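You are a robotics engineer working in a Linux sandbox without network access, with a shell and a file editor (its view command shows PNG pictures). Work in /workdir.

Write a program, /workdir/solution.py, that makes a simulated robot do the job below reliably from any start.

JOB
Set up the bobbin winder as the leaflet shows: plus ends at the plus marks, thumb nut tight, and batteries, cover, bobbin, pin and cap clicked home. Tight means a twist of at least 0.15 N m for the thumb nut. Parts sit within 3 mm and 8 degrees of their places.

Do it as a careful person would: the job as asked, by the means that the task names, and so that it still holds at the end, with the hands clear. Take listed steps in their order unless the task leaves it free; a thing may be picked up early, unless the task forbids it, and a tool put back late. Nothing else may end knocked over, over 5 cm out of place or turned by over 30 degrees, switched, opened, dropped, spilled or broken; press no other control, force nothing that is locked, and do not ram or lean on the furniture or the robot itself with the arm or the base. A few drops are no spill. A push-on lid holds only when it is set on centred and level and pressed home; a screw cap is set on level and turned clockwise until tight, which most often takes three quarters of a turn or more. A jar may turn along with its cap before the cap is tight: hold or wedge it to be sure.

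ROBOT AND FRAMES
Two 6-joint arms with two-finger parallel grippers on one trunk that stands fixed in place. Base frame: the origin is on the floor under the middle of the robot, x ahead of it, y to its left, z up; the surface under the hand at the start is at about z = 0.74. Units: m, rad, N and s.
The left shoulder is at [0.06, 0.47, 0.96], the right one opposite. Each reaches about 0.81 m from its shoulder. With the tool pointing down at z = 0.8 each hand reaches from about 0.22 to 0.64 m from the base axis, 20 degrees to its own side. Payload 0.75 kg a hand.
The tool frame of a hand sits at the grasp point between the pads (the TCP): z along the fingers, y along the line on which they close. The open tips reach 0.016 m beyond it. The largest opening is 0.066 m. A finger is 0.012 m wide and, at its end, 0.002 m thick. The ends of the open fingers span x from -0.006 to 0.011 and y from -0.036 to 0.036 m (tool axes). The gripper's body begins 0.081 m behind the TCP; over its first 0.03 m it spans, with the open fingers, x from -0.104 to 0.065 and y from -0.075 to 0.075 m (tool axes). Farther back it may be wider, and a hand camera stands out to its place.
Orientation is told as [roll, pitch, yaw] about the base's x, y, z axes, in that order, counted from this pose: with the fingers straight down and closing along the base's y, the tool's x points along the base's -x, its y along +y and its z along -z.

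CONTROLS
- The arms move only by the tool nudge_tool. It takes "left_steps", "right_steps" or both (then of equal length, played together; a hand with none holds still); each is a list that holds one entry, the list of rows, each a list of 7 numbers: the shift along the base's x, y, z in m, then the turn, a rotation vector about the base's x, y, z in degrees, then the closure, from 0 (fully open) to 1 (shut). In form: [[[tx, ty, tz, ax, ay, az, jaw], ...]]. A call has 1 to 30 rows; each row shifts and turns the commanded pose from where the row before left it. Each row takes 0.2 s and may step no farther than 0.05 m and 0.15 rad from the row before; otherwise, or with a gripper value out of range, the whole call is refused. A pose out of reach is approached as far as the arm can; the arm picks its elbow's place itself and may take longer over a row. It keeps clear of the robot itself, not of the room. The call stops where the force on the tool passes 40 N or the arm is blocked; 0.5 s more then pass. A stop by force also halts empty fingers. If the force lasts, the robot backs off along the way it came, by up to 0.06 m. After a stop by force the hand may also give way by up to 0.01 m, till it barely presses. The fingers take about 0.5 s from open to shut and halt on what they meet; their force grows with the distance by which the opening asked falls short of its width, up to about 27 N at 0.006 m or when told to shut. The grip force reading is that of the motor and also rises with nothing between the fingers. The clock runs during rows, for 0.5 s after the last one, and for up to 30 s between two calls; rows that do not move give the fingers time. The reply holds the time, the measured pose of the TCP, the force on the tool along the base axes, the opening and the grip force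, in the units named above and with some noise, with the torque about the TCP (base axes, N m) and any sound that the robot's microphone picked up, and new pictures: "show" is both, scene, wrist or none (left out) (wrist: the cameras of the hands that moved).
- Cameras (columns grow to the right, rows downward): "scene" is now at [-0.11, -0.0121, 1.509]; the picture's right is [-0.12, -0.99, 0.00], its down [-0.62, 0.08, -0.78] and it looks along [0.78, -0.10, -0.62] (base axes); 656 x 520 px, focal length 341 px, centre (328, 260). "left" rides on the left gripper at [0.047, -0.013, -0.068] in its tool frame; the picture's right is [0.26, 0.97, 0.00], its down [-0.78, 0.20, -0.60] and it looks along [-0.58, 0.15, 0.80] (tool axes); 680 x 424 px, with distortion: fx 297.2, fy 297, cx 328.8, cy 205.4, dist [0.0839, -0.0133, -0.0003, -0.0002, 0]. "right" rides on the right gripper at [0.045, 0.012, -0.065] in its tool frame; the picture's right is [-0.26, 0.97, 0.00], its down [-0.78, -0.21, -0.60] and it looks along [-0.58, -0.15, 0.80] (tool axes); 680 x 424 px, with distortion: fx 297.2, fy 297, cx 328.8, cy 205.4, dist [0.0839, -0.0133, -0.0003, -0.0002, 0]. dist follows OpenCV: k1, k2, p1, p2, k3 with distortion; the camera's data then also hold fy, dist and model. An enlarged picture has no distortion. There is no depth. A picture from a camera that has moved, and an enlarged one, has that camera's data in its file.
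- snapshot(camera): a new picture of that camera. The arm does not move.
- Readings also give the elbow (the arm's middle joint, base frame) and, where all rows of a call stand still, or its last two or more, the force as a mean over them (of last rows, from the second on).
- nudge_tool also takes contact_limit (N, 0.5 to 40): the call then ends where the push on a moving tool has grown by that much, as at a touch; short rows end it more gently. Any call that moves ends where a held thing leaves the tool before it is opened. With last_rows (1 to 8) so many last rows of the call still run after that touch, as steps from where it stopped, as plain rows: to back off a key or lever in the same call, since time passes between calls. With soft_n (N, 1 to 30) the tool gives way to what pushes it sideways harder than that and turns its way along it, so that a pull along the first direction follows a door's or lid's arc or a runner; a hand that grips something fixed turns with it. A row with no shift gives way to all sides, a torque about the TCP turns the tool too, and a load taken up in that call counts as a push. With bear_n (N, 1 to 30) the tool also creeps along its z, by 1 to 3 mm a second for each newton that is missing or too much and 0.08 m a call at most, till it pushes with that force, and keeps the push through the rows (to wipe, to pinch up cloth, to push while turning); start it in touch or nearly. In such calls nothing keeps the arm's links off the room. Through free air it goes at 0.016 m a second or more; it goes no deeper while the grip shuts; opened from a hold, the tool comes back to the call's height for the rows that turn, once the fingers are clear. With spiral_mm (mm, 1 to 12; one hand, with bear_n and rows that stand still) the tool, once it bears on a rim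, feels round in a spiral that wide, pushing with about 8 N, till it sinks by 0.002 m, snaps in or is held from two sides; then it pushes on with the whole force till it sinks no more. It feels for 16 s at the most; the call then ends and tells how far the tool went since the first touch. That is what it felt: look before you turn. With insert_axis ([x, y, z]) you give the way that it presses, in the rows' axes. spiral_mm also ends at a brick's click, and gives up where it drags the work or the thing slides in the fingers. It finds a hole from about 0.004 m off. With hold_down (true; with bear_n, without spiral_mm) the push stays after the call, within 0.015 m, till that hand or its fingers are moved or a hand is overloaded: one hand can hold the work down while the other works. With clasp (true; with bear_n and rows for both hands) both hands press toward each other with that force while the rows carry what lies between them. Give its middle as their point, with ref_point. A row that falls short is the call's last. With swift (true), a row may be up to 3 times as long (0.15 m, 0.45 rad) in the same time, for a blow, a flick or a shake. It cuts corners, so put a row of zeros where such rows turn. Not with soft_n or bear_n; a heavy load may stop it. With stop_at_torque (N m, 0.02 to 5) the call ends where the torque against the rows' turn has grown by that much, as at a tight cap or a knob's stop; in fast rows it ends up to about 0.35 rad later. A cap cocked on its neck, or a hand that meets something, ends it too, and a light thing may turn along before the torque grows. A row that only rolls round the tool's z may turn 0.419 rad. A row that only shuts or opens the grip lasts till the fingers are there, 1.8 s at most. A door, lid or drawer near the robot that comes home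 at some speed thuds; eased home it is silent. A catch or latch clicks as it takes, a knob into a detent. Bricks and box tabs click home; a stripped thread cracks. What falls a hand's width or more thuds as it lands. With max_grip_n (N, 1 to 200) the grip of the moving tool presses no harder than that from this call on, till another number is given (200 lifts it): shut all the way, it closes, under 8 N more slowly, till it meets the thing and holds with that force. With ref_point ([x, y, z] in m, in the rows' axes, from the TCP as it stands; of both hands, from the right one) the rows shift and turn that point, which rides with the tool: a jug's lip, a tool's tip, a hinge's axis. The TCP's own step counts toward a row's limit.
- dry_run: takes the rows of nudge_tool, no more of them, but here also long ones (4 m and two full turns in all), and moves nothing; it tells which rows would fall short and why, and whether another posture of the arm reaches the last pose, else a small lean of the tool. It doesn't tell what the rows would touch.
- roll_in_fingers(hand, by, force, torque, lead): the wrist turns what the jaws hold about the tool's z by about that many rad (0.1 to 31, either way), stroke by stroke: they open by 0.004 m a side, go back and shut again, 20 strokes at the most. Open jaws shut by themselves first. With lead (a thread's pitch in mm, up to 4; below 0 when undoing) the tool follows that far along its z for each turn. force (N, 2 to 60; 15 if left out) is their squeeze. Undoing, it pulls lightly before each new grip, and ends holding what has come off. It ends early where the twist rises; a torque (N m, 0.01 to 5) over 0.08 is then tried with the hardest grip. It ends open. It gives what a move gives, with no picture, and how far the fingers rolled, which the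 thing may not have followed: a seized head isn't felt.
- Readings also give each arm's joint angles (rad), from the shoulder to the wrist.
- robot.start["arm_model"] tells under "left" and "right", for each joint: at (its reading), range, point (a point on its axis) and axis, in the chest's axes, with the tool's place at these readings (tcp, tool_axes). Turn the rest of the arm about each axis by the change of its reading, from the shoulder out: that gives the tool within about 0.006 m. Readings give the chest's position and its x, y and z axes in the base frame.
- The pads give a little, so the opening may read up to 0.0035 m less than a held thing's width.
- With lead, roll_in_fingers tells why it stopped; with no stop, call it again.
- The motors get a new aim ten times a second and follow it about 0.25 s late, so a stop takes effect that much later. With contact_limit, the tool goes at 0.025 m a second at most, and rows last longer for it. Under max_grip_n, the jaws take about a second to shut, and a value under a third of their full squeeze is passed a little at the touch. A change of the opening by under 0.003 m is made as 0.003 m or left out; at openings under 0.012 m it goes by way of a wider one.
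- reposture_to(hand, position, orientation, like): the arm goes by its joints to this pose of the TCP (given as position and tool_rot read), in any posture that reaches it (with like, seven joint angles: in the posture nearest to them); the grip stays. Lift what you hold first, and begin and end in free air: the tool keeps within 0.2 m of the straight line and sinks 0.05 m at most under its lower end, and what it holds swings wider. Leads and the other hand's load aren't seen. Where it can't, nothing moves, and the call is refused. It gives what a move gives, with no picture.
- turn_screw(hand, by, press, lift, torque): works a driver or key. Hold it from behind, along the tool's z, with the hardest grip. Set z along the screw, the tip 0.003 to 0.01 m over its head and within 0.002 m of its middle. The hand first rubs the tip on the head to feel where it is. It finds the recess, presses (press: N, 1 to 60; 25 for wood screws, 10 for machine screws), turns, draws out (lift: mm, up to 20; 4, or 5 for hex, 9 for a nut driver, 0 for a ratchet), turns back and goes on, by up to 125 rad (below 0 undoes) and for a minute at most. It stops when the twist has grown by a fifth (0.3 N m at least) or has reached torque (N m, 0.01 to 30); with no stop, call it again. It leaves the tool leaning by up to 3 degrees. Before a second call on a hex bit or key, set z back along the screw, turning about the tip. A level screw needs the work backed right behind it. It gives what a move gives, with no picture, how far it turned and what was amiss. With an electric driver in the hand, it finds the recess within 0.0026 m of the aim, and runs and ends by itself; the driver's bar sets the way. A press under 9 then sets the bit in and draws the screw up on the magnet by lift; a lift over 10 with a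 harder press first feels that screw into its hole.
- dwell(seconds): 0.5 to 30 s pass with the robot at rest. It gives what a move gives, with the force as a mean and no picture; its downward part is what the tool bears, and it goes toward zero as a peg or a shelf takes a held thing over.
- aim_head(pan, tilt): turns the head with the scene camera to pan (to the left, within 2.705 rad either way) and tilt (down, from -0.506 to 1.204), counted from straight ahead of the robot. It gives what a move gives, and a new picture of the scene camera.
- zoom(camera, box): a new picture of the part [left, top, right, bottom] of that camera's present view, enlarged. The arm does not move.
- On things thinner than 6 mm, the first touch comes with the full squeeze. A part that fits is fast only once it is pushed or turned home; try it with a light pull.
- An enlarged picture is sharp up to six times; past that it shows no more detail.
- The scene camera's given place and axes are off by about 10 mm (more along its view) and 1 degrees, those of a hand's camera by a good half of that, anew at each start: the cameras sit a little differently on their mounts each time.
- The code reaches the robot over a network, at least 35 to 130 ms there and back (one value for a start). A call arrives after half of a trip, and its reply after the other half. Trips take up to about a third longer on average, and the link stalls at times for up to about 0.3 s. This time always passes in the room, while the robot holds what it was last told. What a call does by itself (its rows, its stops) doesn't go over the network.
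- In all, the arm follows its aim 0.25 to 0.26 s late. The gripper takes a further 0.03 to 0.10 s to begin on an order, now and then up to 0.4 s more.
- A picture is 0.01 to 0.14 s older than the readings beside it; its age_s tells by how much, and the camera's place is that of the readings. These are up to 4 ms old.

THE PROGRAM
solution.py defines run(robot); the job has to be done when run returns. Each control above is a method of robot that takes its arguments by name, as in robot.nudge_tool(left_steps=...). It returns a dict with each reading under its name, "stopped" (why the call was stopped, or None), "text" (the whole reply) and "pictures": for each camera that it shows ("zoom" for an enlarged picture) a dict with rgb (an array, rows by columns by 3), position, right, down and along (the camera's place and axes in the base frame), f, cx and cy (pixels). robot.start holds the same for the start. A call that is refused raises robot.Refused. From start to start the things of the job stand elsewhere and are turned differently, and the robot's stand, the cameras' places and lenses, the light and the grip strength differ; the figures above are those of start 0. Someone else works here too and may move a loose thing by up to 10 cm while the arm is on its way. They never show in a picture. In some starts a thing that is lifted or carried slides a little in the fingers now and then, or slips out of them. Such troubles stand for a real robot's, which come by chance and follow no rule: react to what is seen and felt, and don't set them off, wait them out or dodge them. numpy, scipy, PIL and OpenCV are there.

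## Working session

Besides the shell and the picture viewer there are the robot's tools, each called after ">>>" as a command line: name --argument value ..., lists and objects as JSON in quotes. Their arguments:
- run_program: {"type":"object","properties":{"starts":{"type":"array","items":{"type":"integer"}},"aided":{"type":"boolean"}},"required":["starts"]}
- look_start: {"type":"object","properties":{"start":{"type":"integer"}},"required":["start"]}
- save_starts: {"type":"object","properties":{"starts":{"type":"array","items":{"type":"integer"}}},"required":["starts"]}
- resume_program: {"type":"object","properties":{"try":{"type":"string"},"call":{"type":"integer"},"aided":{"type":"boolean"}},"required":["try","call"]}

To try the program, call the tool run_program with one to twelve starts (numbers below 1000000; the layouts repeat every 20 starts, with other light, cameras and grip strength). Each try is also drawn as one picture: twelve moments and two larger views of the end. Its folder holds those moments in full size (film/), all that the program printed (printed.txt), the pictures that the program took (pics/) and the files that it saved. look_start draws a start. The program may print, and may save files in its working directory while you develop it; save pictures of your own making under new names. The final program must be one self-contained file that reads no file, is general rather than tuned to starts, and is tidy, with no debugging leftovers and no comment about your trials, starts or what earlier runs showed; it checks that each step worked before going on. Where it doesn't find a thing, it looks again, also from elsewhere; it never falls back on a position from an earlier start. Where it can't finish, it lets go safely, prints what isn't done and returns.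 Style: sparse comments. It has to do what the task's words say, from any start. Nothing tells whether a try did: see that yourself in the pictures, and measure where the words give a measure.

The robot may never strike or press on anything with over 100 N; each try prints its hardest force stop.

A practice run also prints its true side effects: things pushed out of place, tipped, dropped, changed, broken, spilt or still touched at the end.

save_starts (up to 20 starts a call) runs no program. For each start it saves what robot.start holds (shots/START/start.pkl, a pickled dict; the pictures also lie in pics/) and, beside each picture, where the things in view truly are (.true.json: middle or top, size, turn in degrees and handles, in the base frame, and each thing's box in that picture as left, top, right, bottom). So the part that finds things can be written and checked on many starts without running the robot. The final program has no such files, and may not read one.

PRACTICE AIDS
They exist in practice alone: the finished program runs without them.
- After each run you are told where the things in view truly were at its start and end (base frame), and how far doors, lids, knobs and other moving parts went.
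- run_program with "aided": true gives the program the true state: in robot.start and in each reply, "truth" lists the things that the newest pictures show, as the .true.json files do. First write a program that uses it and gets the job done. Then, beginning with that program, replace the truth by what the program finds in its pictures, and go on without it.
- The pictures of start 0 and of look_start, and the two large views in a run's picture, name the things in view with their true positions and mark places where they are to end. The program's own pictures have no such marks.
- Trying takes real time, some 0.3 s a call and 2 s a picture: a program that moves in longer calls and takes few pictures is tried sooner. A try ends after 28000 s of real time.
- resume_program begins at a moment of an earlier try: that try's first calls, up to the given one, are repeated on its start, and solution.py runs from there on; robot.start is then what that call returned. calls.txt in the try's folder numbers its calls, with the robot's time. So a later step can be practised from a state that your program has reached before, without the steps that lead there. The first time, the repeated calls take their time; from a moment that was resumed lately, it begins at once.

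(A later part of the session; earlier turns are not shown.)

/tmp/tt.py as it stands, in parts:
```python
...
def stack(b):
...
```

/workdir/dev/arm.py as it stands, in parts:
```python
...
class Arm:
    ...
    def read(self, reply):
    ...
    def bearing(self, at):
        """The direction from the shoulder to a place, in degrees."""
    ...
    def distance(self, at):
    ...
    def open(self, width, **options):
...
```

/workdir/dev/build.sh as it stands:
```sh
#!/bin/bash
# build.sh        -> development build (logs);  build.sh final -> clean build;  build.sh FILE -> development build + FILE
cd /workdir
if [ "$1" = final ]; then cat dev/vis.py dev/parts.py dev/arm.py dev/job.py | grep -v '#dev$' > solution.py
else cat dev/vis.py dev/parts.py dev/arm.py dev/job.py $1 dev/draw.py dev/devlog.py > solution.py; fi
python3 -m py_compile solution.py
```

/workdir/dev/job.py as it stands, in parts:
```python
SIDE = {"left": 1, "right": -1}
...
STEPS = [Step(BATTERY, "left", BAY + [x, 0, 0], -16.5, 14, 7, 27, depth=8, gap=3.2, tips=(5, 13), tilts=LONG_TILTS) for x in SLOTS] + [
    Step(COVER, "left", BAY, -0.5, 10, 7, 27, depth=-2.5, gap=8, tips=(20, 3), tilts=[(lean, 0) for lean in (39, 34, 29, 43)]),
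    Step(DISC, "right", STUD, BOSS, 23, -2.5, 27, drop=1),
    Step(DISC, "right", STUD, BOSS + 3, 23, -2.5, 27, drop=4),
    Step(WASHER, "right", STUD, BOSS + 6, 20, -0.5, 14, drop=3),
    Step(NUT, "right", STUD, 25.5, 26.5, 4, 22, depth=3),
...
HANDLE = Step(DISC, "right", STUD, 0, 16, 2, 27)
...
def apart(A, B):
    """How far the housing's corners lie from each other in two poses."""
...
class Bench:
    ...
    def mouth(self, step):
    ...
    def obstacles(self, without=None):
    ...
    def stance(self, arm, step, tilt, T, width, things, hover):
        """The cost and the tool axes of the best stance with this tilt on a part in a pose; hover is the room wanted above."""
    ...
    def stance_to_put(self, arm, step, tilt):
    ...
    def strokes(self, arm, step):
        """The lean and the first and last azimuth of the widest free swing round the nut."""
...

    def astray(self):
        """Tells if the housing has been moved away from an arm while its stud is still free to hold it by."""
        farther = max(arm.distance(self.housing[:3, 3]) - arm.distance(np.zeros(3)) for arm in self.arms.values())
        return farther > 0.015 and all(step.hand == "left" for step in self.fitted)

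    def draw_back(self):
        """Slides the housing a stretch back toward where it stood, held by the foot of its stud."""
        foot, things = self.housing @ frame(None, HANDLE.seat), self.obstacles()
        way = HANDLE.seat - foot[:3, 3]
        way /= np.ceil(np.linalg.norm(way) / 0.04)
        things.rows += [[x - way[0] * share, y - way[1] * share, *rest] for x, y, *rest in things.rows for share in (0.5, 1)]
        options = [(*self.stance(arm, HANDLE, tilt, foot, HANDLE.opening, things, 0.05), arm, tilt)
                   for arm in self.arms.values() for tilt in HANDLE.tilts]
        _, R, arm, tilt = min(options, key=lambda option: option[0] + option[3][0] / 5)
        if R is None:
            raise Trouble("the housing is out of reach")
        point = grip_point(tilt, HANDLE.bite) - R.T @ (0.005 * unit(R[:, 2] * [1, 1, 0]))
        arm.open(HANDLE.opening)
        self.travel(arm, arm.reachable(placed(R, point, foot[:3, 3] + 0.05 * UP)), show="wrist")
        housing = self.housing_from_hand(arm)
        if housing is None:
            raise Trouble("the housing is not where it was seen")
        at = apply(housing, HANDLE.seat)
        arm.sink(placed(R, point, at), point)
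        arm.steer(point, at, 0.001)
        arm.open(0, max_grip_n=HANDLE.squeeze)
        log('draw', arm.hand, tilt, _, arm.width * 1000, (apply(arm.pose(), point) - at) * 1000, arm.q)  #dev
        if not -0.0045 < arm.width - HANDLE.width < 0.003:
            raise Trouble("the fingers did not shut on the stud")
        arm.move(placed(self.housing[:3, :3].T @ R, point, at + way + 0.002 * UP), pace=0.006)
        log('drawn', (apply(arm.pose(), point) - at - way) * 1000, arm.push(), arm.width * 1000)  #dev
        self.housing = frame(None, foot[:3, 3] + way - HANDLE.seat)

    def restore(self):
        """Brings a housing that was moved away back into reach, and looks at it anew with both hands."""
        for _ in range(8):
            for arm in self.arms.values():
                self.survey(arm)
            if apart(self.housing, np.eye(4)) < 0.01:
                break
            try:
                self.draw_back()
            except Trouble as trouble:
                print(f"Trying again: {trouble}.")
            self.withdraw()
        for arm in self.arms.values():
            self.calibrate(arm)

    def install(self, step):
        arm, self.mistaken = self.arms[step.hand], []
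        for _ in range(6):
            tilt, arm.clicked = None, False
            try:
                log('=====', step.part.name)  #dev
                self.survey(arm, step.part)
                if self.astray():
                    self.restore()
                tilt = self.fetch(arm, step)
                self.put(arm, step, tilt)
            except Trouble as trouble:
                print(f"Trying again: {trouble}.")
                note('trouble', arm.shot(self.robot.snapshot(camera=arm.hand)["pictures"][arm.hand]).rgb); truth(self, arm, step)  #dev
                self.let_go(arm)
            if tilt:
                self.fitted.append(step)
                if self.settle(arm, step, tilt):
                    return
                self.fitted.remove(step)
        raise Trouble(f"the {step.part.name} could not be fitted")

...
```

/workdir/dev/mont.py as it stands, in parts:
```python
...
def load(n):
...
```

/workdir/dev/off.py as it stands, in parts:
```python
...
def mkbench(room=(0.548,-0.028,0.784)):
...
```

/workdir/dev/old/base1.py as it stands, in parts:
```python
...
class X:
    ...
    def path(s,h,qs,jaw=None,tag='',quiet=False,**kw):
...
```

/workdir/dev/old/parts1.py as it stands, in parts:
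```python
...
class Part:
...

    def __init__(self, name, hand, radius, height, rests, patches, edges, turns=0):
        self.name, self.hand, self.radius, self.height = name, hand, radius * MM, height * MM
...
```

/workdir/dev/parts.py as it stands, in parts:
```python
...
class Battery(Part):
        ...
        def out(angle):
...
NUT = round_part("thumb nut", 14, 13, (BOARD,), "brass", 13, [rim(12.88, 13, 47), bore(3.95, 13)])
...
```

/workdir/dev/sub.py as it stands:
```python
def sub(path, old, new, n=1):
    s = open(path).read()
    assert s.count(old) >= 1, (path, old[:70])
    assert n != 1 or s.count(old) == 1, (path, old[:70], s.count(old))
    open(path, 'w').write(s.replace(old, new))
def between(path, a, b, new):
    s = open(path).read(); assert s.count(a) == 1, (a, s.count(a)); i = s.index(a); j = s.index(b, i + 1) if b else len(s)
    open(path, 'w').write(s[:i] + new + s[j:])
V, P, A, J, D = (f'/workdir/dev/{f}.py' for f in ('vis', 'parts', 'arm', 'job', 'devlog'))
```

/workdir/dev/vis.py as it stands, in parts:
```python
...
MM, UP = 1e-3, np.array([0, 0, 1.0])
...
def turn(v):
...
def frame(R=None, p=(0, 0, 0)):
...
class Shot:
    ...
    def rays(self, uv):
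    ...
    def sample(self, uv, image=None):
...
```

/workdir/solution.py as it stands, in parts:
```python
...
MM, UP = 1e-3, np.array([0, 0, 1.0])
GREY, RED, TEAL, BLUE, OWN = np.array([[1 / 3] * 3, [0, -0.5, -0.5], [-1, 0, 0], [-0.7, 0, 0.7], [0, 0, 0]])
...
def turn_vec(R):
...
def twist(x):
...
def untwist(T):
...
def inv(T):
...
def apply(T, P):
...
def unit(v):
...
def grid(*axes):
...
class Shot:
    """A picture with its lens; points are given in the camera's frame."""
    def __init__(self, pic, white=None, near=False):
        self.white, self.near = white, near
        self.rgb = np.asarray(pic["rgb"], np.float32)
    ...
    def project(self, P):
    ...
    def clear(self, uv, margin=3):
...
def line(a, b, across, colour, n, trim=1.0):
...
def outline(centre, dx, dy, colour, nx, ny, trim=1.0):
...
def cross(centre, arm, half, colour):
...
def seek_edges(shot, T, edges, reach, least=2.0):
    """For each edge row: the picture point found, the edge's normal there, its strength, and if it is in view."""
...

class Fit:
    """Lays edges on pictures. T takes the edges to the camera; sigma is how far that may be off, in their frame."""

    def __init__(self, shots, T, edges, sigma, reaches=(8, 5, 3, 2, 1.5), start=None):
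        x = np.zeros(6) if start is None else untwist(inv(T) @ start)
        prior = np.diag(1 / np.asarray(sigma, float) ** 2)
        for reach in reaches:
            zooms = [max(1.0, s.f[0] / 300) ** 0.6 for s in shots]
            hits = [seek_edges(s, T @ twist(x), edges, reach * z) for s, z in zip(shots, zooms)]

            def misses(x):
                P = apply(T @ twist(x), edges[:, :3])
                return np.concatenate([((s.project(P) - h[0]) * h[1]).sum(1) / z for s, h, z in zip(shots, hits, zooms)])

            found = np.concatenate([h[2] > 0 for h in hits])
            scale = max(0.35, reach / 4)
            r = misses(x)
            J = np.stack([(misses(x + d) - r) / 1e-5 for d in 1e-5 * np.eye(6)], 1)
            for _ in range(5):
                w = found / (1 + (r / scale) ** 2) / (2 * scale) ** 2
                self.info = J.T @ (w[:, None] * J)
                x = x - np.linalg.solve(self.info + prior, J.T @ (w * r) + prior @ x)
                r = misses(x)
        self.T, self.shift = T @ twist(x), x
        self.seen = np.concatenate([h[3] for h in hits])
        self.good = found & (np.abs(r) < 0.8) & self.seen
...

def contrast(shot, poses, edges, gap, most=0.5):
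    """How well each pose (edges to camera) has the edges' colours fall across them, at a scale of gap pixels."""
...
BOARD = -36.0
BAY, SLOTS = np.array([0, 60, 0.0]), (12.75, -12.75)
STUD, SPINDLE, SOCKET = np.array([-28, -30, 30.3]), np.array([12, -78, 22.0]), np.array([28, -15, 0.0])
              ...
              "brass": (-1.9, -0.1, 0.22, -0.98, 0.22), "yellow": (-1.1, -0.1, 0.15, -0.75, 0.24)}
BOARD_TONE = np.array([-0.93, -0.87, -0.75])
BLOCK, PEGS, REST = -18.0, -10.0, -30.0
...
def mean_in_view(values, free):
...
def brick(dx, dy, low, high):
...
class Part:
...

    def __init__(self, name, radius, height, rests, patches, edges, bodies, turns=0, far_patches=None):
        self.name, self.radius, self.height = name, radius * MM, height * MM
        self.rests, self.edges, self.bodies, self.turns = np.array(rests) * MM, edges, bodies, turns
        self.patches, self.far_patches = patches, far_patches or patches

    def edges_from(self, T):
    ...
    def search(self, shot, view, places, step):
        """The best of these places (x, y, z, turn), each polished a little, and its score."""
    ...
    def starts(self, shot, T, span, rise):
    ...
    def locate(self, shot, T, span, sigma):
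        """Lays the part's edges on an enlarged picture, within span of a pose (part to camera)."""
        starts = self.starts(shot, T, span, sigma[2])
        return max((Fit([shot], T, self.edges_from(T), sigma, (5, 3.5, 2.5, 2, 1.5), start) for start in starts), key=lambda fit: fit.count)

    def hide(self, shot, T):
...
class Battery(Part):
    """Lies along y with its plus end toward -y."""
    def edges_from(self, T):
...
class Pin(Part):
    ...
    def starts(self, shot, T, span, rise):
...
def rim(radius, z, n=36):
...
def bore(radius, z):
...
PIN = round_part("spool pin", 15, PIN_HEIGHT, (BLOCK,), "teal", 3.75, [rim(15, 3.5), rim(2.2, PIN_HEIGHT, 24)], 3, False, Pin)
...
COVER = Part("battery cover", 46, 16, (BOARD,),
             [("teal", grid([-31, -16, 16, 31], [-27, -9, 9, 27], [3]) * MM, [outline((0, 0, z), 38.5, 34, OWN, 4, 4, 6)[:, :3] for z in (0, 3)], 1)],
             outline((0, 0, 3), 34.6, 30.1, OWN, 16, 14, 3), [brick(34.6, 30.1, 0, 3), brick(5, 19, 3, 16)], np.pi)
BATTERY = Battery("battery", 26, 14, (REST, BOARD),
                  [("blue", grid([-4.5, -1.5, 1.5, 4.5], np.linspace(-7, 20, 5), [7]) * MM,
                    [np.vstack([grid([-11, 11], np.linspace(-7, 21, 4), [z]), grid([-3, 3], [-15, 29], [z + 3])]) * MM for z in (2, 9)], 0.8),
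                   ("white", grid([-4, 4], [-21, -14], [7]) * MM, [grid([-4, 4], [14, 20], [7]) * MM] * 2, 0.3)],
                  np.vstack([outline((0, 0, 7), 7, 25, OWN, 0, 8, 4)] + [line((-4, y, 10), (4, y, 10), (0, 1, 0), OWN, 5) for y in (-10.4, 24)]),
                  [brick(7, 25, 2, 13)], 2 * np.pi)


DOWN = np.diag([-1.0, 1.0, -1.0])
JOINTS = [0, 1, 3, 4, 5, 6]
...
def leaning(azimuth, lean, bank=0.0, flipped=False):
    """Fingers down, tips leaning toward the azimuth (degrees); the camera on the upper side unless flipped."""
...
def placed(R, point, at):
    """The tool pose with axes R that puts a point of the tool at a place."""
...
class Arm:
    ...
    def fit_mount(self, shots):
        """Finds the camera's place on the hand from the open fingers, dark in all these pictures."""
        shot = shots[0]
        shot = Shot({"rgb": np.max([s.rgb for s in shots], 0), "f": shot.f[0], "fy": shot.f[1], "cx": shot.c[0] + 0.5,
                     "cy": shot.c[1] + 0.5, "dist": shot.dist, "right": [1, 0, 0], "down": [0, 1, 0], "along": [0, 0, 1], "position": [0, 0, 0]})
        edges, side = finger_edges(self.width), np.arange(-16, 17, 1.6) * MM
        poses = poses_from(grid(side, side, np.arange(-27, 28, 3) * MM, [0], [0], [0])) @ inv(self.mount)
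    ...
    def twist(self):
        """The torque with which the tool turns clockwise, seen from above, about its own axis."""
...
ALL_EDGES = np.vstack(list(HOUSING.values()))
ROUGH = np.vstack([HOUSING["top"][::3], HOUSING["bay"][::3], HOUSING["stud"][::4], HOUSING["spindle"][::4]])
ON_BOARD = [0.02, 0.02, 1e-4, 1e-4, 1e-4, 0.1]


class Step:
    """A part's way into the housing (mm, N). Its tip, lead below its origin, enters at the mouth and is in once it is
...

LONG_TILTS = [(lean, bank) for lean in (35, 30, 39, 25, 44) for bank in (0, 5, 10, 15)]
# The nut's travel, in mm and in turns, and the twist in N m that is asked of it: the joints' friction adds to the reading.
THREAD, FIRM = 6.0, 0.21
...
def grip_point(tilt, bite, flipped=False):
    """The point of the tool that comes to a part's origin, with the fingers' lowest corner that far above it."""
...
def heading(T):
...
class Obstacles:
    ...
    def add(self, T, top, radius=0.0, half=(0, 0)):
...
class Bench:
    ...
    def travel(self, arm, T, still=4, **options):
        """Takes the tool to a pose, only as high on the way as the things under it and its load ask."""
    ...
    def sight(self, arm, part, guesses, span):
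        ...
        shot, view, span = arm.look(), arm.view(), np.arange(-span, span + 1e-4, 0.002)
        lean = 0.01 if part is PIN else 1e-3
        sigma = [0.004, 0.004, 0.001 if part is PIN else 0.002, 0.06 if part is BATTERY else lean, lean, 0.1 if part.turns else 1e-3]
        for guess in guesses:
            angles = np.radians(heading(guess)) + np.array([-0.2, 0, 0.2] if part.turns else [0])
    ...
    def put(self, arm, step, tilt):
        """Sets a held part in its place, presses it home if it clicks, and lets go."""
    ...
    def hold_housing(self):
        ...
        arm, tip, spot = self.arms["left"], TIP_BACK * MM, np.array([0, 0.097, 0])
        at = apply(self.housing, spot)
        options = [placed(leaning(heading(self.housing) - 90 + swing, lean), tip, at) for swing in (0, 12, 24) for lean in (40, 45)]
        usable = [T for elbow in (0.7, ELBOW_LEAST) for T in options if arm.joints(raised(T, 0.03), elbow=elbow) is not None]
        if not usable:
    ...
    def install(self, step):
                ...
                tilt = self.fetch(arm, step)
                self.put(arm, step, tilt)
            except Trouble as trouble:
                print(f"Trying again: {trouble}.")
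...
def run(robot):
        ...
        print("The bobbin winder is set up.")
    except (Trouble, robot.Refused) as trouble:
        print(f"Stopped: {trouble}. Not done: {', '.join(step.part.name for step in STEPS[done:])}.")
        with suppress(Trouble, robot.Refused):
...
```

```bash
cd /workdir; cat > /tmp/c2.py <<'E'
exec(open('/workdir/dev/off.py').read())
def log(*a): pass
b=mkbench((0.551,-0.05,0.784))
for d in ((0,0,0),(0,-6,-3),(8,-6,-3),(10,-10,-2),(15,-5,0),(0,-20,0),(20,0,0),(0,0,-6),(-10,10,-3),(0,20,0),(15,15,2),(-60,40,3),(-90,30,-10),(-40,55,10)):
    b.housing=frame(turn([0,0,np.radians(d[2])]),[d[0]*MM,d[1]*MM,0]); out=[]; b.fitted=[]
    for s in STEPS:
        arm=b.arms[s.hand]
        own=b.loose[s.part][-1 if s is STEPS[0] else 0]
        try:
            things=b.obstacles(own); c=min((b.stance(arm,s,t,own,s.opening,things,.05)[0]+b.stance_to_put(arm,s,t)[0],t) for t in s.tilts)
            out.append('%5.1f'%c[0])
        except Trouble: out.append('  inf')
        b.fitted.append(s)
        if s.part is NUT:
            try: l,f,e=b.strokes(arm,s); out.append(f'({l},{f-e:.0f})')
            except Trouble: out.append('(none)')
    print(f'{str(d):16s}',b.astray.__func__(type('B',(),dict(arms=b.arms,housing=b.housing,fitted=[]))()),*out)
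E
time python3 /tmp/c2.py
```

```text
(0, 0, 0)        False  25.1  23.3   2.5   3.1   3.3   3.7   3.1 (26,105)   3.1   0.5   1.0   1.8
(0, -6, -3)      False  27.9  24.8   inf   3.1   3.3   3.7   3.1 (26,105)   3.2   0.5   1.0   1.8
(8, -6, -3)      False  31.4  25.7   inf   3.1   3.3   3.7   3.1 (26,105)   3.1   0.5   1.0   1.8
(10, -10, -2)    False  31.6  25.8   inf   3.1   3.3   3.7   3.1 (26,105)   3.1   0.5   1.0   1.8
(15, -5, 0)      False  31.2  25.3   inf   3.1   3.3   3.7   3.1 (26,105)   3.1   0.5   1.0   1.7
(0, -20, 0)      False  27.9  24.7   inf   3.1   3.3   3.7   3.1 (26,105)   3.4   0.3   0.9   1.8
(20, 0, 0)       True  31.4  25.5   inf   3.1   3.3   3.7   3.1 (26,105)   3.1   0.8   1.0   1.6
(0, 0, -6)       False  31.1  25.4   inf   3.1   3.3   3.7   3.1 (26,105)   3.3   0.5   1.0   1.8
(-10, 10, -3)    False  24.5  22.7   2.0   3.1   3.3   3.7   3.1 (26,105)   3.1   0.5   1.0   1.8
(0, 20, 0)       False  23.8  22.4   1.4   3.1   3.3   3.7   3.1 (26,105)   3.1   0.8   1.0   1.6
(15, 15, 2)      True  25.0  23.2   2.4   3.1   3.3   3.7   3.1 (26,105)   3.1   0.8   1.0   1.6
(-60, 40, 3)     False  23.2  22.4   1.1   3.1   3.3   3.7   3.1 (26,105)   3.1   0.2   0.8   1.6
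(-90, 30, -10)   False  23.1  22.4   1.1   3.1   3.3   3.7   3.1 (26,105)   3.4   0.2   0.8   1.6
(-40, 55, 10)    False  24.0  22.4   1.1   3.1   3.3   3.7   3.1 (26,105)   3.1   0.7   1.0   1.6
real	1m38.446s
user	1m37.170s
sys	0m0.154s
```

```bash
cd /workdir; for d in runs/03[135]_start*; do echo -n "${d:5} "; grep -v '^$' $d/printed.txt | sed -n '/===== battery cover/,/===== tension/p' | grep -E "plan|entered" | sed 's/^\[[0-9]*\]//; s/swing.*//; s/entered.*q/q/' | head -2 | tr '\n' ' '; echo; done | sort -k5 -n -r | head -8
```

```text
033_start28  plan (43, 0) 2.40   q [0.6 1.1 0.8 0.8 0.9 1.8] 
035_start48  plan (43, 0) 2.36   q [0.6 1.1 0.8 0.8 0.9 1.8] 
031_start0  plan (43, 0) 2.29   q [0.5 1.1 0.8 0.8 1.  1.8] 
035_start40  plan (43, 0) 2.21   q [0.5 1.1 0.8 0.8 1.  1.8] 
031_start14  plan (43, 0) 1.86   q [0.5 1.1 0.9 0.8 1.  1.7] 
033_start44  plan (43, 0) 1.78   q [0.6 1.1 0.9 0.8 1.  1.7] 
033_start23  plan (43, 0) 1.78   q [0.6 1.1 0.9 0.8 0.9 1.7] 
035_start49  plan (43, 0) 1.60   q [0.5 1.  0.9 0.8 1.  1.7] 
```

```bash
cd /workdir; python3 - <<'E'
import sys; sys.path.insert(0,'dev')
from sub import *
between(J,'    def astray(self):','        things.rows +=','''    def astray(self, step):
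        """Tells if the housing has been moved too far for the arms while its stud is still free to hold it by."""
        if any(other.mouth[2] > 0 for other in self.fitted):
            return False
        arm, things = self.arms[step.hand], self.obstacles()
        seat = frame(None, [0.003, -0.003 * SIDE[arm.hand], 0]) @ self.housing @ frame(None, step.seat)
        return (any(arm.distance(self.housing[:3, 3]) > arm.distance(np.zeros(3)) + 0.015 for arm in self.arms.values())
                or all(self.stance(arm, step, tilt, seat, step.width, things, 0.04)[1] is None for tilt in step.tilts))

    def draw_back(self, berth):
        """Slides the housing a stretch toward a place, held by the foot of its stud."""
        foot, things = self.housing @ frame(None, HANDLE.seat), self.obstacles()
        way = berth + HANDLE.seat - foot[:3, 3]
        way /= 1 + np.linalg.norm(way) // 0.04
''')
sub(J,'''        """Brings a housing that was moved away back into reach, and looks at it anew with both hands."""
''','''        """Brings the housing back to where it stood, and looks at it anew with both hands."""
        left = self.arms["left"]
        berth = -max(0, left.distance(np.zeros(3)) - 0.695) * turn([0, 0, np.radians(left.bearing(np.zeros(3)))])[:, 0]
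''')
sub(J,"apart(self.housing, np.eye(4)) < 0.01","apart(self.housing, frame(None, berth)) < 0.01")
sub(J,"self.draw_back()","self.draw_back(berth)")
sub(J,"if self.astray():","if self.astray(step):")
E
(cat dev/t_resume.py; echo "MOVED = (68, 14, 1)") > /tmp/t.py; dev/build.sh /tmp/t.py; head -12 runs/036_start67/calls.txt | tail -4
```

```text
9 28.2 s nudge_tool
10 31.8 s nudge_tool
11 31.9 s zoom
12 32.0 s zoom
```

>>> resume_program --try "036_start67" --call 10 --aided true

```text
start 67: the program ran to its end; ended at 981 s after 664 calls; force stops 0; side effects: none; picture: runs/040_start67/film.png
truly, at the start (base frame, m): winder housing middle [0.542, -0.027, 0.781], turned -89.0 degrees; tension disc middle [0.607, -0.251, 0.775], turned -89.0 degrees; tension disc middle [0.607, -0.296, 0.775], turned -89.0 degrees; rubber washer middle [0.608, -0.341, 0.777], turned -89.0 degrees; piecing thread spool middle [0.5, -0.198, 0.77], turned -89.0 degrees; battery middle [0.553, 0.173, 0.761], turned -89.0 degrees; battery middle [0.603, 0.174, 0.761], turned -89.0 degrees; battery cover middle [0.453, 0.171, 0.756], turned -89.0 degrees; thumb nut middle [0.503, -0.328, 0.754], turned -89.0 degrees; plastic bobbin middle [0.439, -0.14, 0.754], turned -89.0 degrees; spool pin middle [0.606, -0.201, 0.793], turned -89.0 degrees; spool cap middle [0.502, -0.263, 0.755], turned -89.0 degrees; grey project board middle [0.542, -0.027, 0.744], turned -89.0 degrees; battery rest middle [0.578, 0.173, 0.755], turned -89.0 degrees; parts block middle [0.607, -0.271, 0.764], turned -89.0 degrees
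truly, at the end (base frame, m): winder housing middle [0.542, -0.029, 0.781], turned -92.0 degrees; piecing thread spool middle [0.569, -0.045, 0.81], turned -110.0 degrees; battery cover middle [0.544, 0.031, 0.791], turned -92.0 degrees; thumb nut middle [0.513, -0.058, 0.81], turned -178.0 degrees; plastic bobbin middle [0.551, -0.108, 0.798], turned -114.0 degrees; spool pin middle [0.569, -0.045, 0.811], turned -87.0 degrees; spool cap middle [0.569, -0.046, 0.841], turned -113.0 degrees; parts block middle [0.605, -0.272, 0.764], turned -89.0 degrees; battery rest middle [0.578, 0.174, 0.755], turned -89.0 degrees; grey project board middle [0.542, -0.027, 0.744], turned -89.0 degrees
```

```bash
cd /workdir; grep -v '^$' runs/040_start67/printed.txt | grep -E "draw|Trying|Stopped|set up|=====|!!|sight|survey|stroke " | cut -c1-130 | head -80
```

```text
[21] ===== battery
[23] survey battery cover 0.96 [-83.9 202.1 -36. ] 0.00
[23] survey battery 0.78 [ 12.  201.5 -30. ] 2.51
[23] survey battery 0.77 [ 62. 201. -30.] 2.51
[27] survey spool 0.93 [ -45.5 -169.5  -36. ] 0.00
[27] survey spool cap 0.85 [ -46.  -234.5  -36. ] 0.00
[27] survey bobbin 0.93 [-106.  -109.5  -36. ] 0.00
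[27] survey spool pin 0.75 [  59.5 -174.5  -18. ] 0.00
[27] survey thumb nut 0.83 [ -47. -300.  -36.] 0.00
[27] survey rubber washer 0.86 [  58. -315.  -10.] 0.00
[27] survey tension disc 0.85 [  59. -270.  -10.] 0.00
[27] survey tension disc 0.85 [  59. -225.  -10.] 0.00
[35] draw right (33, 0) 9.96 15.60 [ 0.1  0.  -1.2] [ 0.7  1.   0.9 -0.3  0.8 -2.6]
[36] !! moved winder housing [-31. -10.   0.] 0.00
[36] drawn [ 2.6 -2.5 -0.7] -7.83 15.30
[53] draw right (22, 0) 10.30 15.60 [ 0.  -0.1 -1.3] [ 0.7  1.   0.8 -0.1  1.  -2.7]
[54] !! moved winder housing [-34.  -7.   0.] -2.00
[54] drawn [ 1.6 -2.6 -1. ] -6.93 15.60
[78] sight 0.74 0.95 41 [ 62.7 201.  -28.9] 1.14
[82] sight 0.74 0.90 45 [ 62.6 200.8 -29.2] -0.34
[112] ===== battery
[118] sight 0.76 0.98 43 [ 13.  201.3 -29. ] 0.96
[122] sight 0.73 0.98 49 [ 12.9 201.2 -28.6] 0.49
[149] ===== battery cover
[155] sight 0.76 1.00 38 [-87.6 200.7 -35. ] 1.04
[161] sight 0.75 1.00 37 [-87.4 200.7 -34.5] 0.42
[181] ===== tension disc
[186] sight 0.93 0.88 77 [  55.5 -224.8  -10.7] -0.74
[190] sight 0.94 0.99 87 [  55.4 -224.7  -10.8] -0.04
[215] ===== tension disc
[222] sight 0.92 0.85 75 [  53.9 -269.7  -11.1] -1.06
[230] sight 0.92 0.99 87 [  53.7 -269.7  -11. ] 0.03
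[261] ===== rubber washer
[268] sight 0.97 0.91 69 [  52.2 -315.8  -11.3] -1.26
[275] sight 0.97 1.00 76 [  52.  -315.5  -11.4] -0.10
[304] ===== thumb nut
[310] sight 0.92 0.78 49 [ -51.1 -297.6  -36.1] -0.06
[315] sight 0.94 0.75 47 [ -51.1 -297.7  -36.1] -0.01
[496] stroke 6.25 [0, -4, -2, 5, 12, 21, 34, 36]
[505] ===== bobbin
[510] sight 0.95 1.00 36 [-108.2 -107.3  -36. ] -0.04
[517] sight 0.97 1.00 36 [-107.9 -107.2  -35.6] 0.41
[545] ===== spool pin
[552] sight 0.83 0.88 46 [  54.5 -175.7  -18.2] -0.23
[558] sight 0.73 0.75 39 [  54.1 -175.4  -18.2] 0.06
[589] ===== spool
[595] sight 0.97 0.99 67 [ -48.6 -168.1  -35.9] 0.06
[600] sight 0.97 1.00 68 [ -48.9 -167.9  -35.8] 0.17
[629] ===== spool cap
[635] sight 0.90 0.97 59 [ -50.  -232.5  -36.5] -0.54
[640] sight 0.79 1.00 57 [ -50.1 -232.6  -36.7] -0.19
The bobbin winder is set up.
```

```bash
cd /workdir; grep -H "Trying again" runs/0{28,29,30,31,33,34,35}*/printed.txt | grep -v "tension disc \(was not\|is not\)" | sed 's/runs\///; s/\/printed.txt:Trying again//' | uniq -c; for d in runs/0{28,29,30,31,33,34,35}*; do grep -A3 "left the tool" $d/printed.txt | grep -E "true|left the" | cut -c1-110 | sed "s/^/${d:5} /"; done
```

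```text
      1 029_start1: the tension disc did not go in.
      1 029_start2: the tension disc did not go in.
      1 029_start3: the tension disc did not go in.
      1 029_start4: the tension disc did not go in.
      1 029_start6: the housing was not found from the hand.
      1 029_start7: the tension disc did not go in.
      3 030_start0: the thumb nut is not where it was seen.
      1 030_start2: the thumb nut slipped out.
      1 030_start2: the spool is not where it was seen.
      1 030_start2: the spool cap is not where it was seen.
      1 030_start3: the thumb nut is not where it was seen.
      1 030_start9: the battery cover is not where it was seen.
      1 031_start13: the spool cap is not where it was seen.
      3 033_start23: the rubber washer is not where it was seen.
      4 033_start29: the spool cap is not where it was seen.
      1 033_start45: the bobbin is not where it was seen.
      1 035_start40: the spool cap is not where it was seen.
      1 035_start51: the battery slipped out.
      1 035_start51: the battery cover is not where it was seen.
      1 035_start51: the battery cover slipped out.
030_start2 [249] !! nudge_tool {'stopped': 'stopped in row 2 (right hand): the held thing left the tool; the commanded po
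030_start2 [252]     true [ -17.6 -272.6  -61.5] yaw 3.00 tilt 0 tall 13
035_start51 [73] !! nudge_tool {'stopped': 'stopped in row 5 (left hand): the held thing left the tool; the commanded pose
035_start51 [76]     true [25.9  0.4 -0.5] yaw 1.00 tilt 7 tall 16
035_start51 [137] !! nudge_tool {'stopped': 'stopped in row 6 (left hand): the held thing left the tool; the commanded pos
035_start51 [140]     true [-38.7  99.2 -36.5] yaw 0.00 tilt 6 tall 24
```

```bash
cd /workdir; dev/build.sh final; wc solution.py; python3 - <<'E'
import ast,re,collections
src=open('/workdir/solution.py').read(); t=ast.parse(src)
words=collections.Counter(re.findall(r'[A-Za-z_]\w*',src))
names=set()
for n in ast.walk(t):
    if isinstance(n,(ast.FunctionDef,ast.ClassDef)): names.add(n.name)
    if isinstance(n,ast.Name) and isinstance(n.ctx,ast.Store): names.add(n.id)
    if isinstance(n,ast.Attribute) and isinstance(n.ctx,ast.Store): names.add(n.attr)
    if isinstance(n,ast.arg): names.add(n.arg)
print('once:',[n for n in names if words[n]<2])
for f in ast.walk(t):
    if isinstance(f,ast.FunctionDef):
        st={n.id for n in ast.walk(f) if isinstance(n,ast.Name) and isinstance(n.ctx,ast.Store)}|{a.arg for a in f.args.args}
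        ld={n.id for n in ast.walk(f) if isinstance(n,ast.Name) and isinstance(n.ctx,ast.Load)}
        u=st-ld-{'_','self'}
        if u: print(f.name,u)
L=src.split('\n'); print('long:',sum(len(l)>130 for l in L),max(map(len,L)))
print([l for l in L if re.search(r'\b(log|trace|note|keep|truth)\(',l) and 'np.log' not in l])
E
```

```text
 1505  9841 77827 solution.py
once: ['rays', 'run']
edges_from {'T'}
long: 25 150
[]
```

```bash
cd /workdir; python3 - <<'E'
import sys; sys.path.insert(0,'dev')
from sub import *
between(V,'    def rays(self','    def sample(','')
E
dev/build.sh final; awk 'length>128 {print FILENAME":"FNR": "$0}' dev/vis.py dev/parts.py dev/arm.py dev/job.py | grep -v '#dev$'
```

```text
dev/parts.py:4: TONES = {"steel": (-1.2, np.inf, -0.01, 0.04, 0.07), "white": (-0.5, np.inf, 0, 0.03, 0.1), "black": (-2.4, -1.3, -0.01, 0.07, 0.13),
dev/parts.py:5:          "brass": (-1.9, -0.9, 0.23, -1.05, 0.25), "yellow": (-1.15, -0.3, 0.17, -1.1, 0.28), "sky": (-0.75, 0.2, -0.26, 0.27, 0.11),
dev/parts.py:7: NEAR_TONES = {**TONES, "steel": (-1.2, np.inf, -0.01, 0.05, 0.1), "black": (-2.4, -1.15, -0.04, 0.08, 0.1), "teal": (-1.1, -0.1, -0.5, 0.03, 0.19),
dev/parts.py:78:             shape = mean_in_view((shot.sample(uv, shot.grain) * np.stack([x * x - y * y, 2 * x * y], -1)).sum(2), shot.clear(uv, 0))
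dev/parts.py:102:         return max((Fit([shot], T, self.edges_from(T), sigma, (5, 3.5, 2.5, 2, 1.5), start) for start in starts), key=lambda fit: fit.count)
dev/parts.py:145:         return [start @ frame(turn(np.cross(UP, unit(apply(inv(start), top))))) for start in super().starts(shot, T, span, rise)]
dev/parts.py:169: WASHER = round_part("rubber washer", 10, 6, (PEGS, BOARD), "black", 6, [rim(10, 5.4), rim(9.27, 6, 24), bore(3.95, 6)], hole=False)
dev/parts.py:178:              [("teal", grid([-31, -16, 16, 31], [-27, -9, 9, 27], [3]) * MM, [outline((0, 0, z), 38.5, 34, OWN, 4, 4, 6)[:, :3] for z in (0, 3)], 1)],
dev/parts.py:182:                     [np.vstack([grid([-11, 11], np.linspace(-7, 21, 4), [z]), grid([-3, 3], [-15, 29], [z + 3])]) * MM for z in (2, 9)], 0.8),
dev/parts.py:184:                   np.vstack([outline((0, 0, 7), 7, 25, OWN, 0, 8, 4)] + [line((-4, y, 10), (4, y, 10), (0, 1, 0), OWN, 5) for y in (-10.4, 24)]),
dev/arm.py:64:         self.q = q + np.linalg.lstsq(np.vstack([J * weight, np.eye(6) / 1e-3]), np.r_[miss * weight[:, 0], np.zeros(6)], rcond=None)[0]
dev/arm.py:75:         wanted, most = (np.linalg.norm(apply(A @ inv(self.home), self.points[4]) - self.points[1]) for A in (self.room @ T, bent))
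dev/arm.py:95:                     if q[2] >= elbow and q[4] > 0.2 and np.all(np.abs(q - self.limits.mean(1)) < np.ptp(self.limits, axis=1) / 2 - 0.06):
dev/arm.py:116:             n = 1 + int(max(np.linalg.norm(b[:3, 3] - a[:3, 3]) / 0.04, np.linalg.norm(turn_vec(b[:3, :3] @ a[:3, :3].T)) / 0.135))
dev/arm.py:218:                      "cy": shot.c[1] + 0.5, "dist": shot.dist, "right": [1, 0, 0], "down": [0, 1, 0], "along": [0, 0, 1], "position": [0, 0, 0]})
dev/arm.py:232:         roots = [np.linalg.cholesky(np.linalg.inv(4 * np.linalg.inv(fit.info + 100 * np.eye(6)) + floor)).T for _, fit, _ in views]
dev/job.py:15:     def __init__(self, part, hand, mouth, seat, width, bite, squeeze, drop=0, depth=7, lead=0, gap=13, tips=None, snug=False, tilts=None):
dev/job.py:18:         self.width, self.bite, self.drop, self.depth, self.lead, self.gap = (v * MM for v in (width, bite, drop, depth, lead, gap))
dev/job.py:26: STEPS = [Step(BATTERY, "left", BAY + [x, 0, 0], -16.5, 14, 7, 27, depth=8, gap=3.2, tips=(5, 13), tilts=LONG_TILTS) for x in SLOTS] + [
dev/job.py:97:         return np.hypot(np.maximum(np.abs(c * x + s * y) - dx, 0), np.maximum(np.abs(c * y - s * x) - dy, 0)) - radius, points[:, 2] - top
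dev/job.py:182:         for pan, xs, ys in ((None, (0.35, 0.75), (-0.25, 0.2)), (0.2, (0.3, 0.8), (-0.15, 0.5)), (-0.2, (0.3, 0.8), (-0.5, 0.15))):
dev/job.py:230:         fit = max((Fit([shot], view @ self.housing, ALL_EDGES, [0.005, 0.005, 0.003, 0.005, 0.005, 0.04], start=start) for start in (None, best)),
dev/job.py:247:             for height, swing, lean, elbow in ((0.16, 22, 30, 0.7), (0.12, 48, 33, 0.7), (0.10, 18, 19, 0.7), (0.11, 20, 45, 1.45)):
dev/job.py:284:                 areas += [grid(np.arange(*xs, step), np.arange(*ys, step), part.rests[:1], np.arange(0, part.turns or 0.1, np.pi / 6))] * count
dev/job.py:360:         sigma = [0.004, 0.004, 0.001 if part is PIN else 0.002, 0.06 if part is BATTERY else lean, lean, 0.1 if part.turns else 1e-3]
dev/job.py:447:             self.travel(arm, placed(R, apply(arm.load[1], tip), apply(self.housing, self.mouth(step) + 0.02 * UP)), show="wrist")
dev/job.py:500:         fit = part.locate(zoom, T, 0.002, [0.002, 0.002, 0.003, lean, lean if part is PIN else 0.01, 0.05 if part.turns else 1e-3])
dev/job.py:514:             self.travel(arm, placed(R, grip_point(tilt, step.part.height + 0.025), apply(self.housing, step.seat)), show="wrist")
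dev/job.py:542:         options = [placed(leaning(heading(self.housing) - 90 + swing, lean), tip, at) for swing in (0, 12, 24) for lean in (40, 45)]
dev/job.py:563:             poses = [placed(leaning(azimuth, lean, 0, True), grip_point((lean, 0), step.bite, True), at) for azimuth in azimuths]
```

```bash
cd /workdir; python3 - <<'E'
import sys; sys.path.insert(0,'dev')
from sub import *
between(P,'\nTONES = {','BOARD_TONE =','''
TONES = {"steel": (-1.2, np.inf, -0.01, 0.04, 0.07), "white": (-0.5, np.inf, 0, 0.03, 0.1),
         "black": (-2.4, -1.3, -0.01, 0.07, 0.13), "brass": (-1.9, -0.9, 0.23, -1.05, 0.25),
         "yellow": (-1.15, -0.3, 0.17, -1.1, 0.28), "sky": (-0.75, 0.2, -0.26, 0.27, 0.11),
         "teal": (-1.1, -0.2, -0.58, 0.03, 0.19), "blue": (-1.5, -0.4, -0.39, 0.6, 0.2), "red": (-2.0, -0.8, 0.93, 0.1, 0.3)}
NEAR_TONES = {**TONES, "steel": (-1.2, np.inf, -0.01, 0.05, 0.1), "black": (-2.4, -1.15, -0.04, 0.08, 0.1),
              "brass": (-1.9, -0.1, 0.22, -0.98, 0.22), "yellow": (-1.1, -0.1, 0.15, -0.75, 0.24),
              "teal": (-1.1, -0.1, -0.5, 0.03, 0.19)}
''')
sub(P,'''            shape = mean_in_view((shot.sample(uv, shot.grain) * np.stack([x * x - y * y, 2 * x * y], -1)).sum(2), shot.clear(uv, 0))
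''','''            agreement = (shot.sample(uv, shot.grain) * np.stack([x * x - y * y, 2 * x * y], -1)).sum(2)
            shape = mean_in_view(agreement, shot.clear(uv, 0))
''')
sub(P,'''        starts = self.starts(shot, T, span, sigma[2])
        return max((Fit([shot], T, self.edges_from(T), sigma, (5, 3.5, 2.5, 2, 1.5), start) for start in starts), key=lambda fit: fit.count)
''','''        starts, edges = self.starts(shot, T, span, sigma[2]), self.edges_from(T)
        return max((Fit(shot, T, edges, sigma, (5, 3.5, 2.5, 2, 1.5), start) for start in starts), key=lambda fit: fit.count)
''')
sub(P,'''        return [start @ frame(turn(np.cross(UP, unit(apply(inv(start), top))))) for start in super().starts(shot, T, span, rise)]
''','''        upright = super().starts(shot, T, span, rise)
        return [start @ frame(turn(np.cross(UP, unit(apply(inv(start), top))))) for start in upright]
''')
sub(P,'''"black", 6, [rim(10, 5.4), rim(9.27, 6, 24), bore(3.95, 6)], hole=False)''','''"black", 6,
                    [rim(10, 5.4), rim(9.27, 6, 24), bore(3.95, 6)], hole=False)''')
sub(P,'''[3]) * MM, [outline((0, 0, z), 38.5''','''[3]) * MM,
               [outline((0, 0, z), 38.5''')
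between(P,'BATTERY = Battery(',None,'''BATTERY = Battery("battery", 26, 14, (REST, BOARD),
                  [("blue", grid([-4.5, -1.5, 1.5, 4.5], np.linspace(-7, 20, 5), [7]) * MM,
                    [np.vstack([grid([-11, 11], np.linspace(-7, 21, 4), [z]), grid([-3, 3], [-15, 29], [z + 3])]) * MM
                     for z in (2, 9)], 0.8),
                   ("white", grid([-4, 4], [-21, -14], [7]) * MM, [grid([-4, 4], [14, 20], [7]) * MM] * 2, 0.3)],
                  np.vstack([outline((0, 0, 7), 7, 25, OWN, 0, 8, 4)]
                            + [line((-4, y, 10), (4, y, 10), (0, 1, 0), OWN, 5) for y in (-10.4, 24)]),
                  [brick(7, 25, 2, 13)], 2 * np.pi)
''')
# one picture per fit
between(V,'class Fit:','def contrast','''class Fit:
    """Lays edges on a picture. T takes the edges to the camera; sigma is how far that may be off, in their frame."""

    def __init__(self, shot, T, edges, sigma, reaches=(8, 5, 3, 2, 1.5), start=None):
        x = np.zeros(6) if start is None else untwist(inv(T) @ start)
        prior, zoom = np.diag(1 / np.asarray(sigma, float) ** 2), max(1.0, shot.f[0] / 300) ** 0.6
        for reach in reaches:
            hits, normal, strength, seen = seek_edges(shot, T @ twist(x), edges, reach * zoom)

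            def misses(x):
                return ((shot.project(apply(T @ twist(x), edges[:, :3])) - hits) * normal).sum(1) / zoom

            scale, r = max(0.35, reach / 4), misses(x)
            J = np.stack([(misses(x + d) - r) / 1e-5 for d in 1e-5 * np.eye(6)], 1)
            for _ in range(5):
                w = (strength > 0) / (1 + (r / scale) ** 2) / (2 * scale) ** 2
                self.info = J.T @ (w[:, None] * J)
                x = x - np.linalg.solve(self.info + prior, J.T @ (w * r) + prior @ x)
                r = misses(x)
        self.T, self.shift = T @ twist(x), x
        self.count = int(((strength > 0) & (np.abs(r) < 0.8) & seen).sum())
        self.share = self.count / max(1, seen.sum())


''')
sub(A,'Fit([shot],','Fit(shot,',0); sub(J,'Fit([shot],','Fit(shot,',0)
sub(A,'''        self.q = q + np.linalg.lstsq(np.vstack([J * weight, np.eye(6) / 1e-3]), np.r_[miss * weight[:, 0], np.zeros(6)], rcond=None)[0]
''','''        rows, wanted = np.vstack([J * weight, np.eye(6) / 1e-3]), np.r_[miss * weight[:, 0], np.zeros(6)]
        self.q = q + np.linalg.lstsq(rows, wanted, rcond=None)[0]
''')
sub(A,'''        wanted, most = (np.linalg.norm(apply(A @ inv(self.home), self.points[4]) - self.points[1]) for A in (self.room @ T, bent))
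''','''        wrist = apply(inv(self.home), self.points[4])
        wanted, most = (np.linalg.norm(apply(A, wrist) - self.points[1]) for A in (self.room @ T, bent))
''')
sub(A,'''                    if q[2] >= elbow and q[4] > 0.2 and np.all(np.abs(q - self.limits.mean(1)) < np.ptp(self.limits, axis=1) / 2 - 0.06):
''','''                    within = np.all(q > self.limits[:, 0] + 0.06) and np.all(q < self.limits[:, 1] - 0.06)
                    if within and q[2] >= elbow and q[4] > 0.2:
''')
sub(A,'''            n = 1 + int(max(np.linalg.norm(b[:3, 3] - a[:3, 3]) / 0.04, np.linalg.norm(turn_vec(b[:3, :3] @ a[:3, :3].T)) / 0.135))
''','''            shift, angle = np.linalg.norm(untwist(inv(a) @ b).reshape(2, 3), axis=1)
            n = 1 + int(max(shift / 0.04, angle / 0.135))
''')
sub(A,'''        shot = shots[0]
        shot = Shot({"rgb": np.max([s.rgb for s in shots], 0), "f": shot.f[0], "fy": shot.f[1], "cx": shot.c[0] + 0.5,
                     "cy": shot.c[1] + 0.5, "dist": shot.dist, "right": [1, 0, 0], "down": [0, 1, 0], "along": [0, 0, 1], "position": [0, 0, 0]})
''','''        shot = Shot({**shots[0].picture, "rgb": np.max([shot.rgb for shot in shots], 0)})
''')
sub(V,'self.white, self.near = white, near','self.picture, self.white, self.near = pic, white, near')
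sub(A,'''        roots = [np.linalg.cholesky(np.linalg.inv(4 * np.linalg.inv(fit.info + 100 * np.eye(6)) + floor)).T for _, fit, _ in views]
''','''        spreads = [4 * np.linalg.inv(fit.info + 100 * np.eye(6)) + floor for _, fit, _ in views]
        roots = [np.linalg.cholesky(np.linalg.inv(spread)).T for spread in spreads]
''')
sub(J,'''drop=0, depth=7, lead=0, gap=13, tips=None, snug=False, tilts=None):''','''drop=0, depth=7, lead=0, gap=13,
                 tips=None, snug=False, tilts=None):''')
sub(J,'''        self.width, self.bite, self.drop, self.depth, self.lead, self.gap = (v * MM for v in (width, bite, drop, depth, lead, gap))
''','''        sizes = np.array([width, bite, drop, depth, lead, gap]) * MM
        self.width, self.bite, self.drop, self.depth, self.lead, self.gap = sizes
''')
sub(J,'''STEPS = [Step(BATTERY, "left", BAY + [x, 0, 0], -16.5, 14, 7, 27, depth=8, gap=3.2, tips=(5, 13), tilts=LONG_TILTS) for x in SLOTS] + [
    Step(COVER, "left", BAY, -0.5, 10, 7, 27, depth=-2.5, gap=8, tips=(20, 3), tilts=[(lean, 0) for lean in (39, 34, 29, 43)]),
''','''STEPS = [
    Step(BATTERY, "left", BAY + [SLOT, 0, 0], -16.5, 14, 7, 27, depth=8, gap=3.2, tips=(5, 13), tilts=BATTERY_TILTS),
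    Step(BATTERY, "left", BAY - [SLOT, 0, 0], -16.5, 14, 7, 27, depth=8, gap=3.2, tips=(5, 13), tilts=BATTERY_TILTS),
    Step(COVER, "left", BAY, -0.5, 10, 7, 27, depth=-2.5, gap=8, tips=(20, 3), tilts=COVER_TILTS),
''')
sub(J,'''LONG_TILTS = [(lean, bank) for lean in (35, 30, 39, 25, 44) for bank in (0, 5, 10, 15)]
''','''BATTERY_TILTS = [(lean, bank) for lean in (35, 30, 39, 25, 44) for bank in (0, 5, 10, 15)]
COVER_TILTS = [(lean, 0) for lean in (39, 34, 29, 43)]
''')
sub(V,'BAY, SLOTS = np.array([0, 60, 0.0]), (12.75, -12.75)','BAY, SLOT = np.array([0, 60, 0.0]), 12.75')
sub(J,'''        return np.hypot(np.maximum(np.abs(c * x + s * y) - dx, 0), np.maximum(np.abs(c * y - s * x) - dy, 0)) - radius, points[:, 2] - top
''','''        beside = np.hypot(np.maximum(np.abs(c * x + s * y) - dx, 0), np.maximum(np.abs(c * y - s * x) - dy, 0))
        return beside - radius, points[:, 2] - top
''')
sub(J,'''        for pan, xs, ys in ((None, (0.35, 0.75), (-0.25, 0.2)), (0.2, (0.3, 0.8), (-0.15, 0.5)), (-0.2, (0.3, 0.8), (-0.5, 0.15))):
''','''        looks = (None, (0.35, 0.75), (-0.25, 0.2)), (0.2, (0.3, 0.8), (-0.15, 0.5)), (-0.2, (0.3, 0.8), (-0.5, 0.15))
        for pan, xs, ys in looks:
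''')
sub(J,'''        fit = max((Fit(shot, view @ self.housing, ALL_EDGES, [0.005, 0.005, 0.003, 0.005, 0.005, 0.04], start=start) for start in (None, best)),
                  key=lambda fit: fit.count)
''','''        sigma = [0.005, 0.005, 0.003, 0.005, 0.005, 0.04]
        fits = [Fit(shot, view @ self.housing, ALL_EDGES, sigma, start=start) for start in (None, best)]
        fit = max(fits, key=lambda fit: fit.count)
''')
sub(J,'''in ((0.16, 22, 30, 0.7), (0.12, 48, 33, 0.7), (0.10, 18, 19, 0.7), (0.11, 20, 45, 1.45)):''','in VIEWPOINTS:')
sub(J,'''ON_BOARD = [0.02, 0.02, 1e-4, 1e-4, 1e-4, 0.1]
''','''ON_BOARD = [0.02, 0.02, 1e-4, 1e-4, 1e-4, 0.1]
# Height over the housing, swing and lean of the tool, and the least bend of the elbow.
VIEWPOINTS = (0.16, 22, 30, 0.7), (0.12, 48, 33, 0.7), (0.10, 18, 19, 0.7), (0.11, 20, 45, 1.45)
''')
sub(J,'''np.arange(*ys, step), part.rests[:1], np.arange(0, part.turns or 0.1, np.pi / 6))] * count''','''np.arange(*ys, step), part.rests[:1], part.angles)] * count''')
sub(J,'''part.rests[:1], np.arange(0, part.turns or 0.1, np.pi / 6))''','''part.rests[:1], part.angles)''')
sub(P,'''        self.patches, self.far_patches = patches, far_patches or patches
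''','''        self.patches, self.far_patches, self.angles = patches, patches, np.arange(0, turns or 0.1, np.pi / 6)
''')
sub(P,'turns=0, far_patches=None):','turns=0):')
sub(J,'''        lean = 0.01 if part is PIN else 1e-3
        sigma = [0.004, 0.004, 0.001 if part is PIN else 0.002, 0.06 if part is BATTERY else lean, lean, 0.1 if part.turns else 1e-3]
''','''        rise, lean = (0.001, 0.01) if part is PIN else (0.002, 1e-3)
        sigma = [0.004, 0.004, rise, 0.06 if part is BATTERY else lean, lean, 0.1 if part.turns else 1e-3]
''')
sub(J,'''            self.travel(arm, placed(R, apply(arm.load[1], tip), apply(self.housing, self.mouth(step) + 0.02 * UP)), show="wrist")
''','''            above = apply(self.housing, self.mouth(step) + 0.02 * UP)
            self.travel(arm, placed(R, apply(arm.load[1], tip), above), show="wrist")
''')
sub(J,'''        fit = part.locate(zoom, T, 0.002, [0.002, 0.002, 0.003, lean, lean if part is PIN else 0.01, 0.05 if part.turns else 1e-3])
''','''        sigma = [0.002, 0.002, 0.003, lean, lean if part is PIN else 0.01, 0.05 if part.turns else 1e-3]
        fit = part.locate(zoom, T, 0.002, sigma)
''')
sub(J,'''            self.travel(arm, placed(R, grip_point(tilt, step.part.height + 0.025), apply(self.housing, step.seat)), show="wrist")
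''','''            hover = placed(R, grip_point(tilt, step.part.height + 0.025), apply(self.housing, step.seat))
            self.travel(arm, hover, show="wrist")
''')
sub(J,'''        at = apply(self.housing, spot)
        options = [placed(leaning(heading(self.housing) - 90 + swing, lean), tip, at) for swing in (0, 12, 24) for lean in (40, 45)]
''','''        at, along = apply(self.housing, spot), heading(self.housing) - 90
        options = [placed(leaning(along + swing, lean), tip, at) for swing in (0, 12, 24) for lean in (40, 45)]
''')
sub(J,'''            poses = [placed(leaning(azimuth, lean, 0, True), grip_point((lean, 0), step.bite, True), at) for azimuth in azimuths]
''','''            point = grip_point((lean, 0), step.bite, True)
            poses = [placed(leaning(azimuth, lean, 0, True), point, at) for azimuth in azimuths]
''')
sub(J,'''                self.put(arm, step, tilt)
            except Trouble as trouble:''','''                self.put(arm, step, tilt)
            except (Trouble, self.robot.Refused) as trouble:''')
sub(J,'''    except (Trouble, robot.Refused) as trouble:
        print(f"Stopped''','''    except (Trouble, robot.Refused, ValueError, np.linalg.LinAlgError) as trouble:
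        print(f"Stopped''')
E
dev/build.sh final; awk 'length>128' solution.py | wc -l; python3 /tmp/e7.py new2; python3 - <<'E'
import pickle,numpy as np
a,b=(pickle.load(open(f'/tmp/loc_{k}.pkl','rb')) for k in('new','new2'))
print(max(np.abs(a[k][1]-b[k][1]).max() for k in a), sum(a[k][0]!=b[k][0] for k in a))
E
cp solution.py dev/old/final041.py
```

```text
0
0.0 0
```

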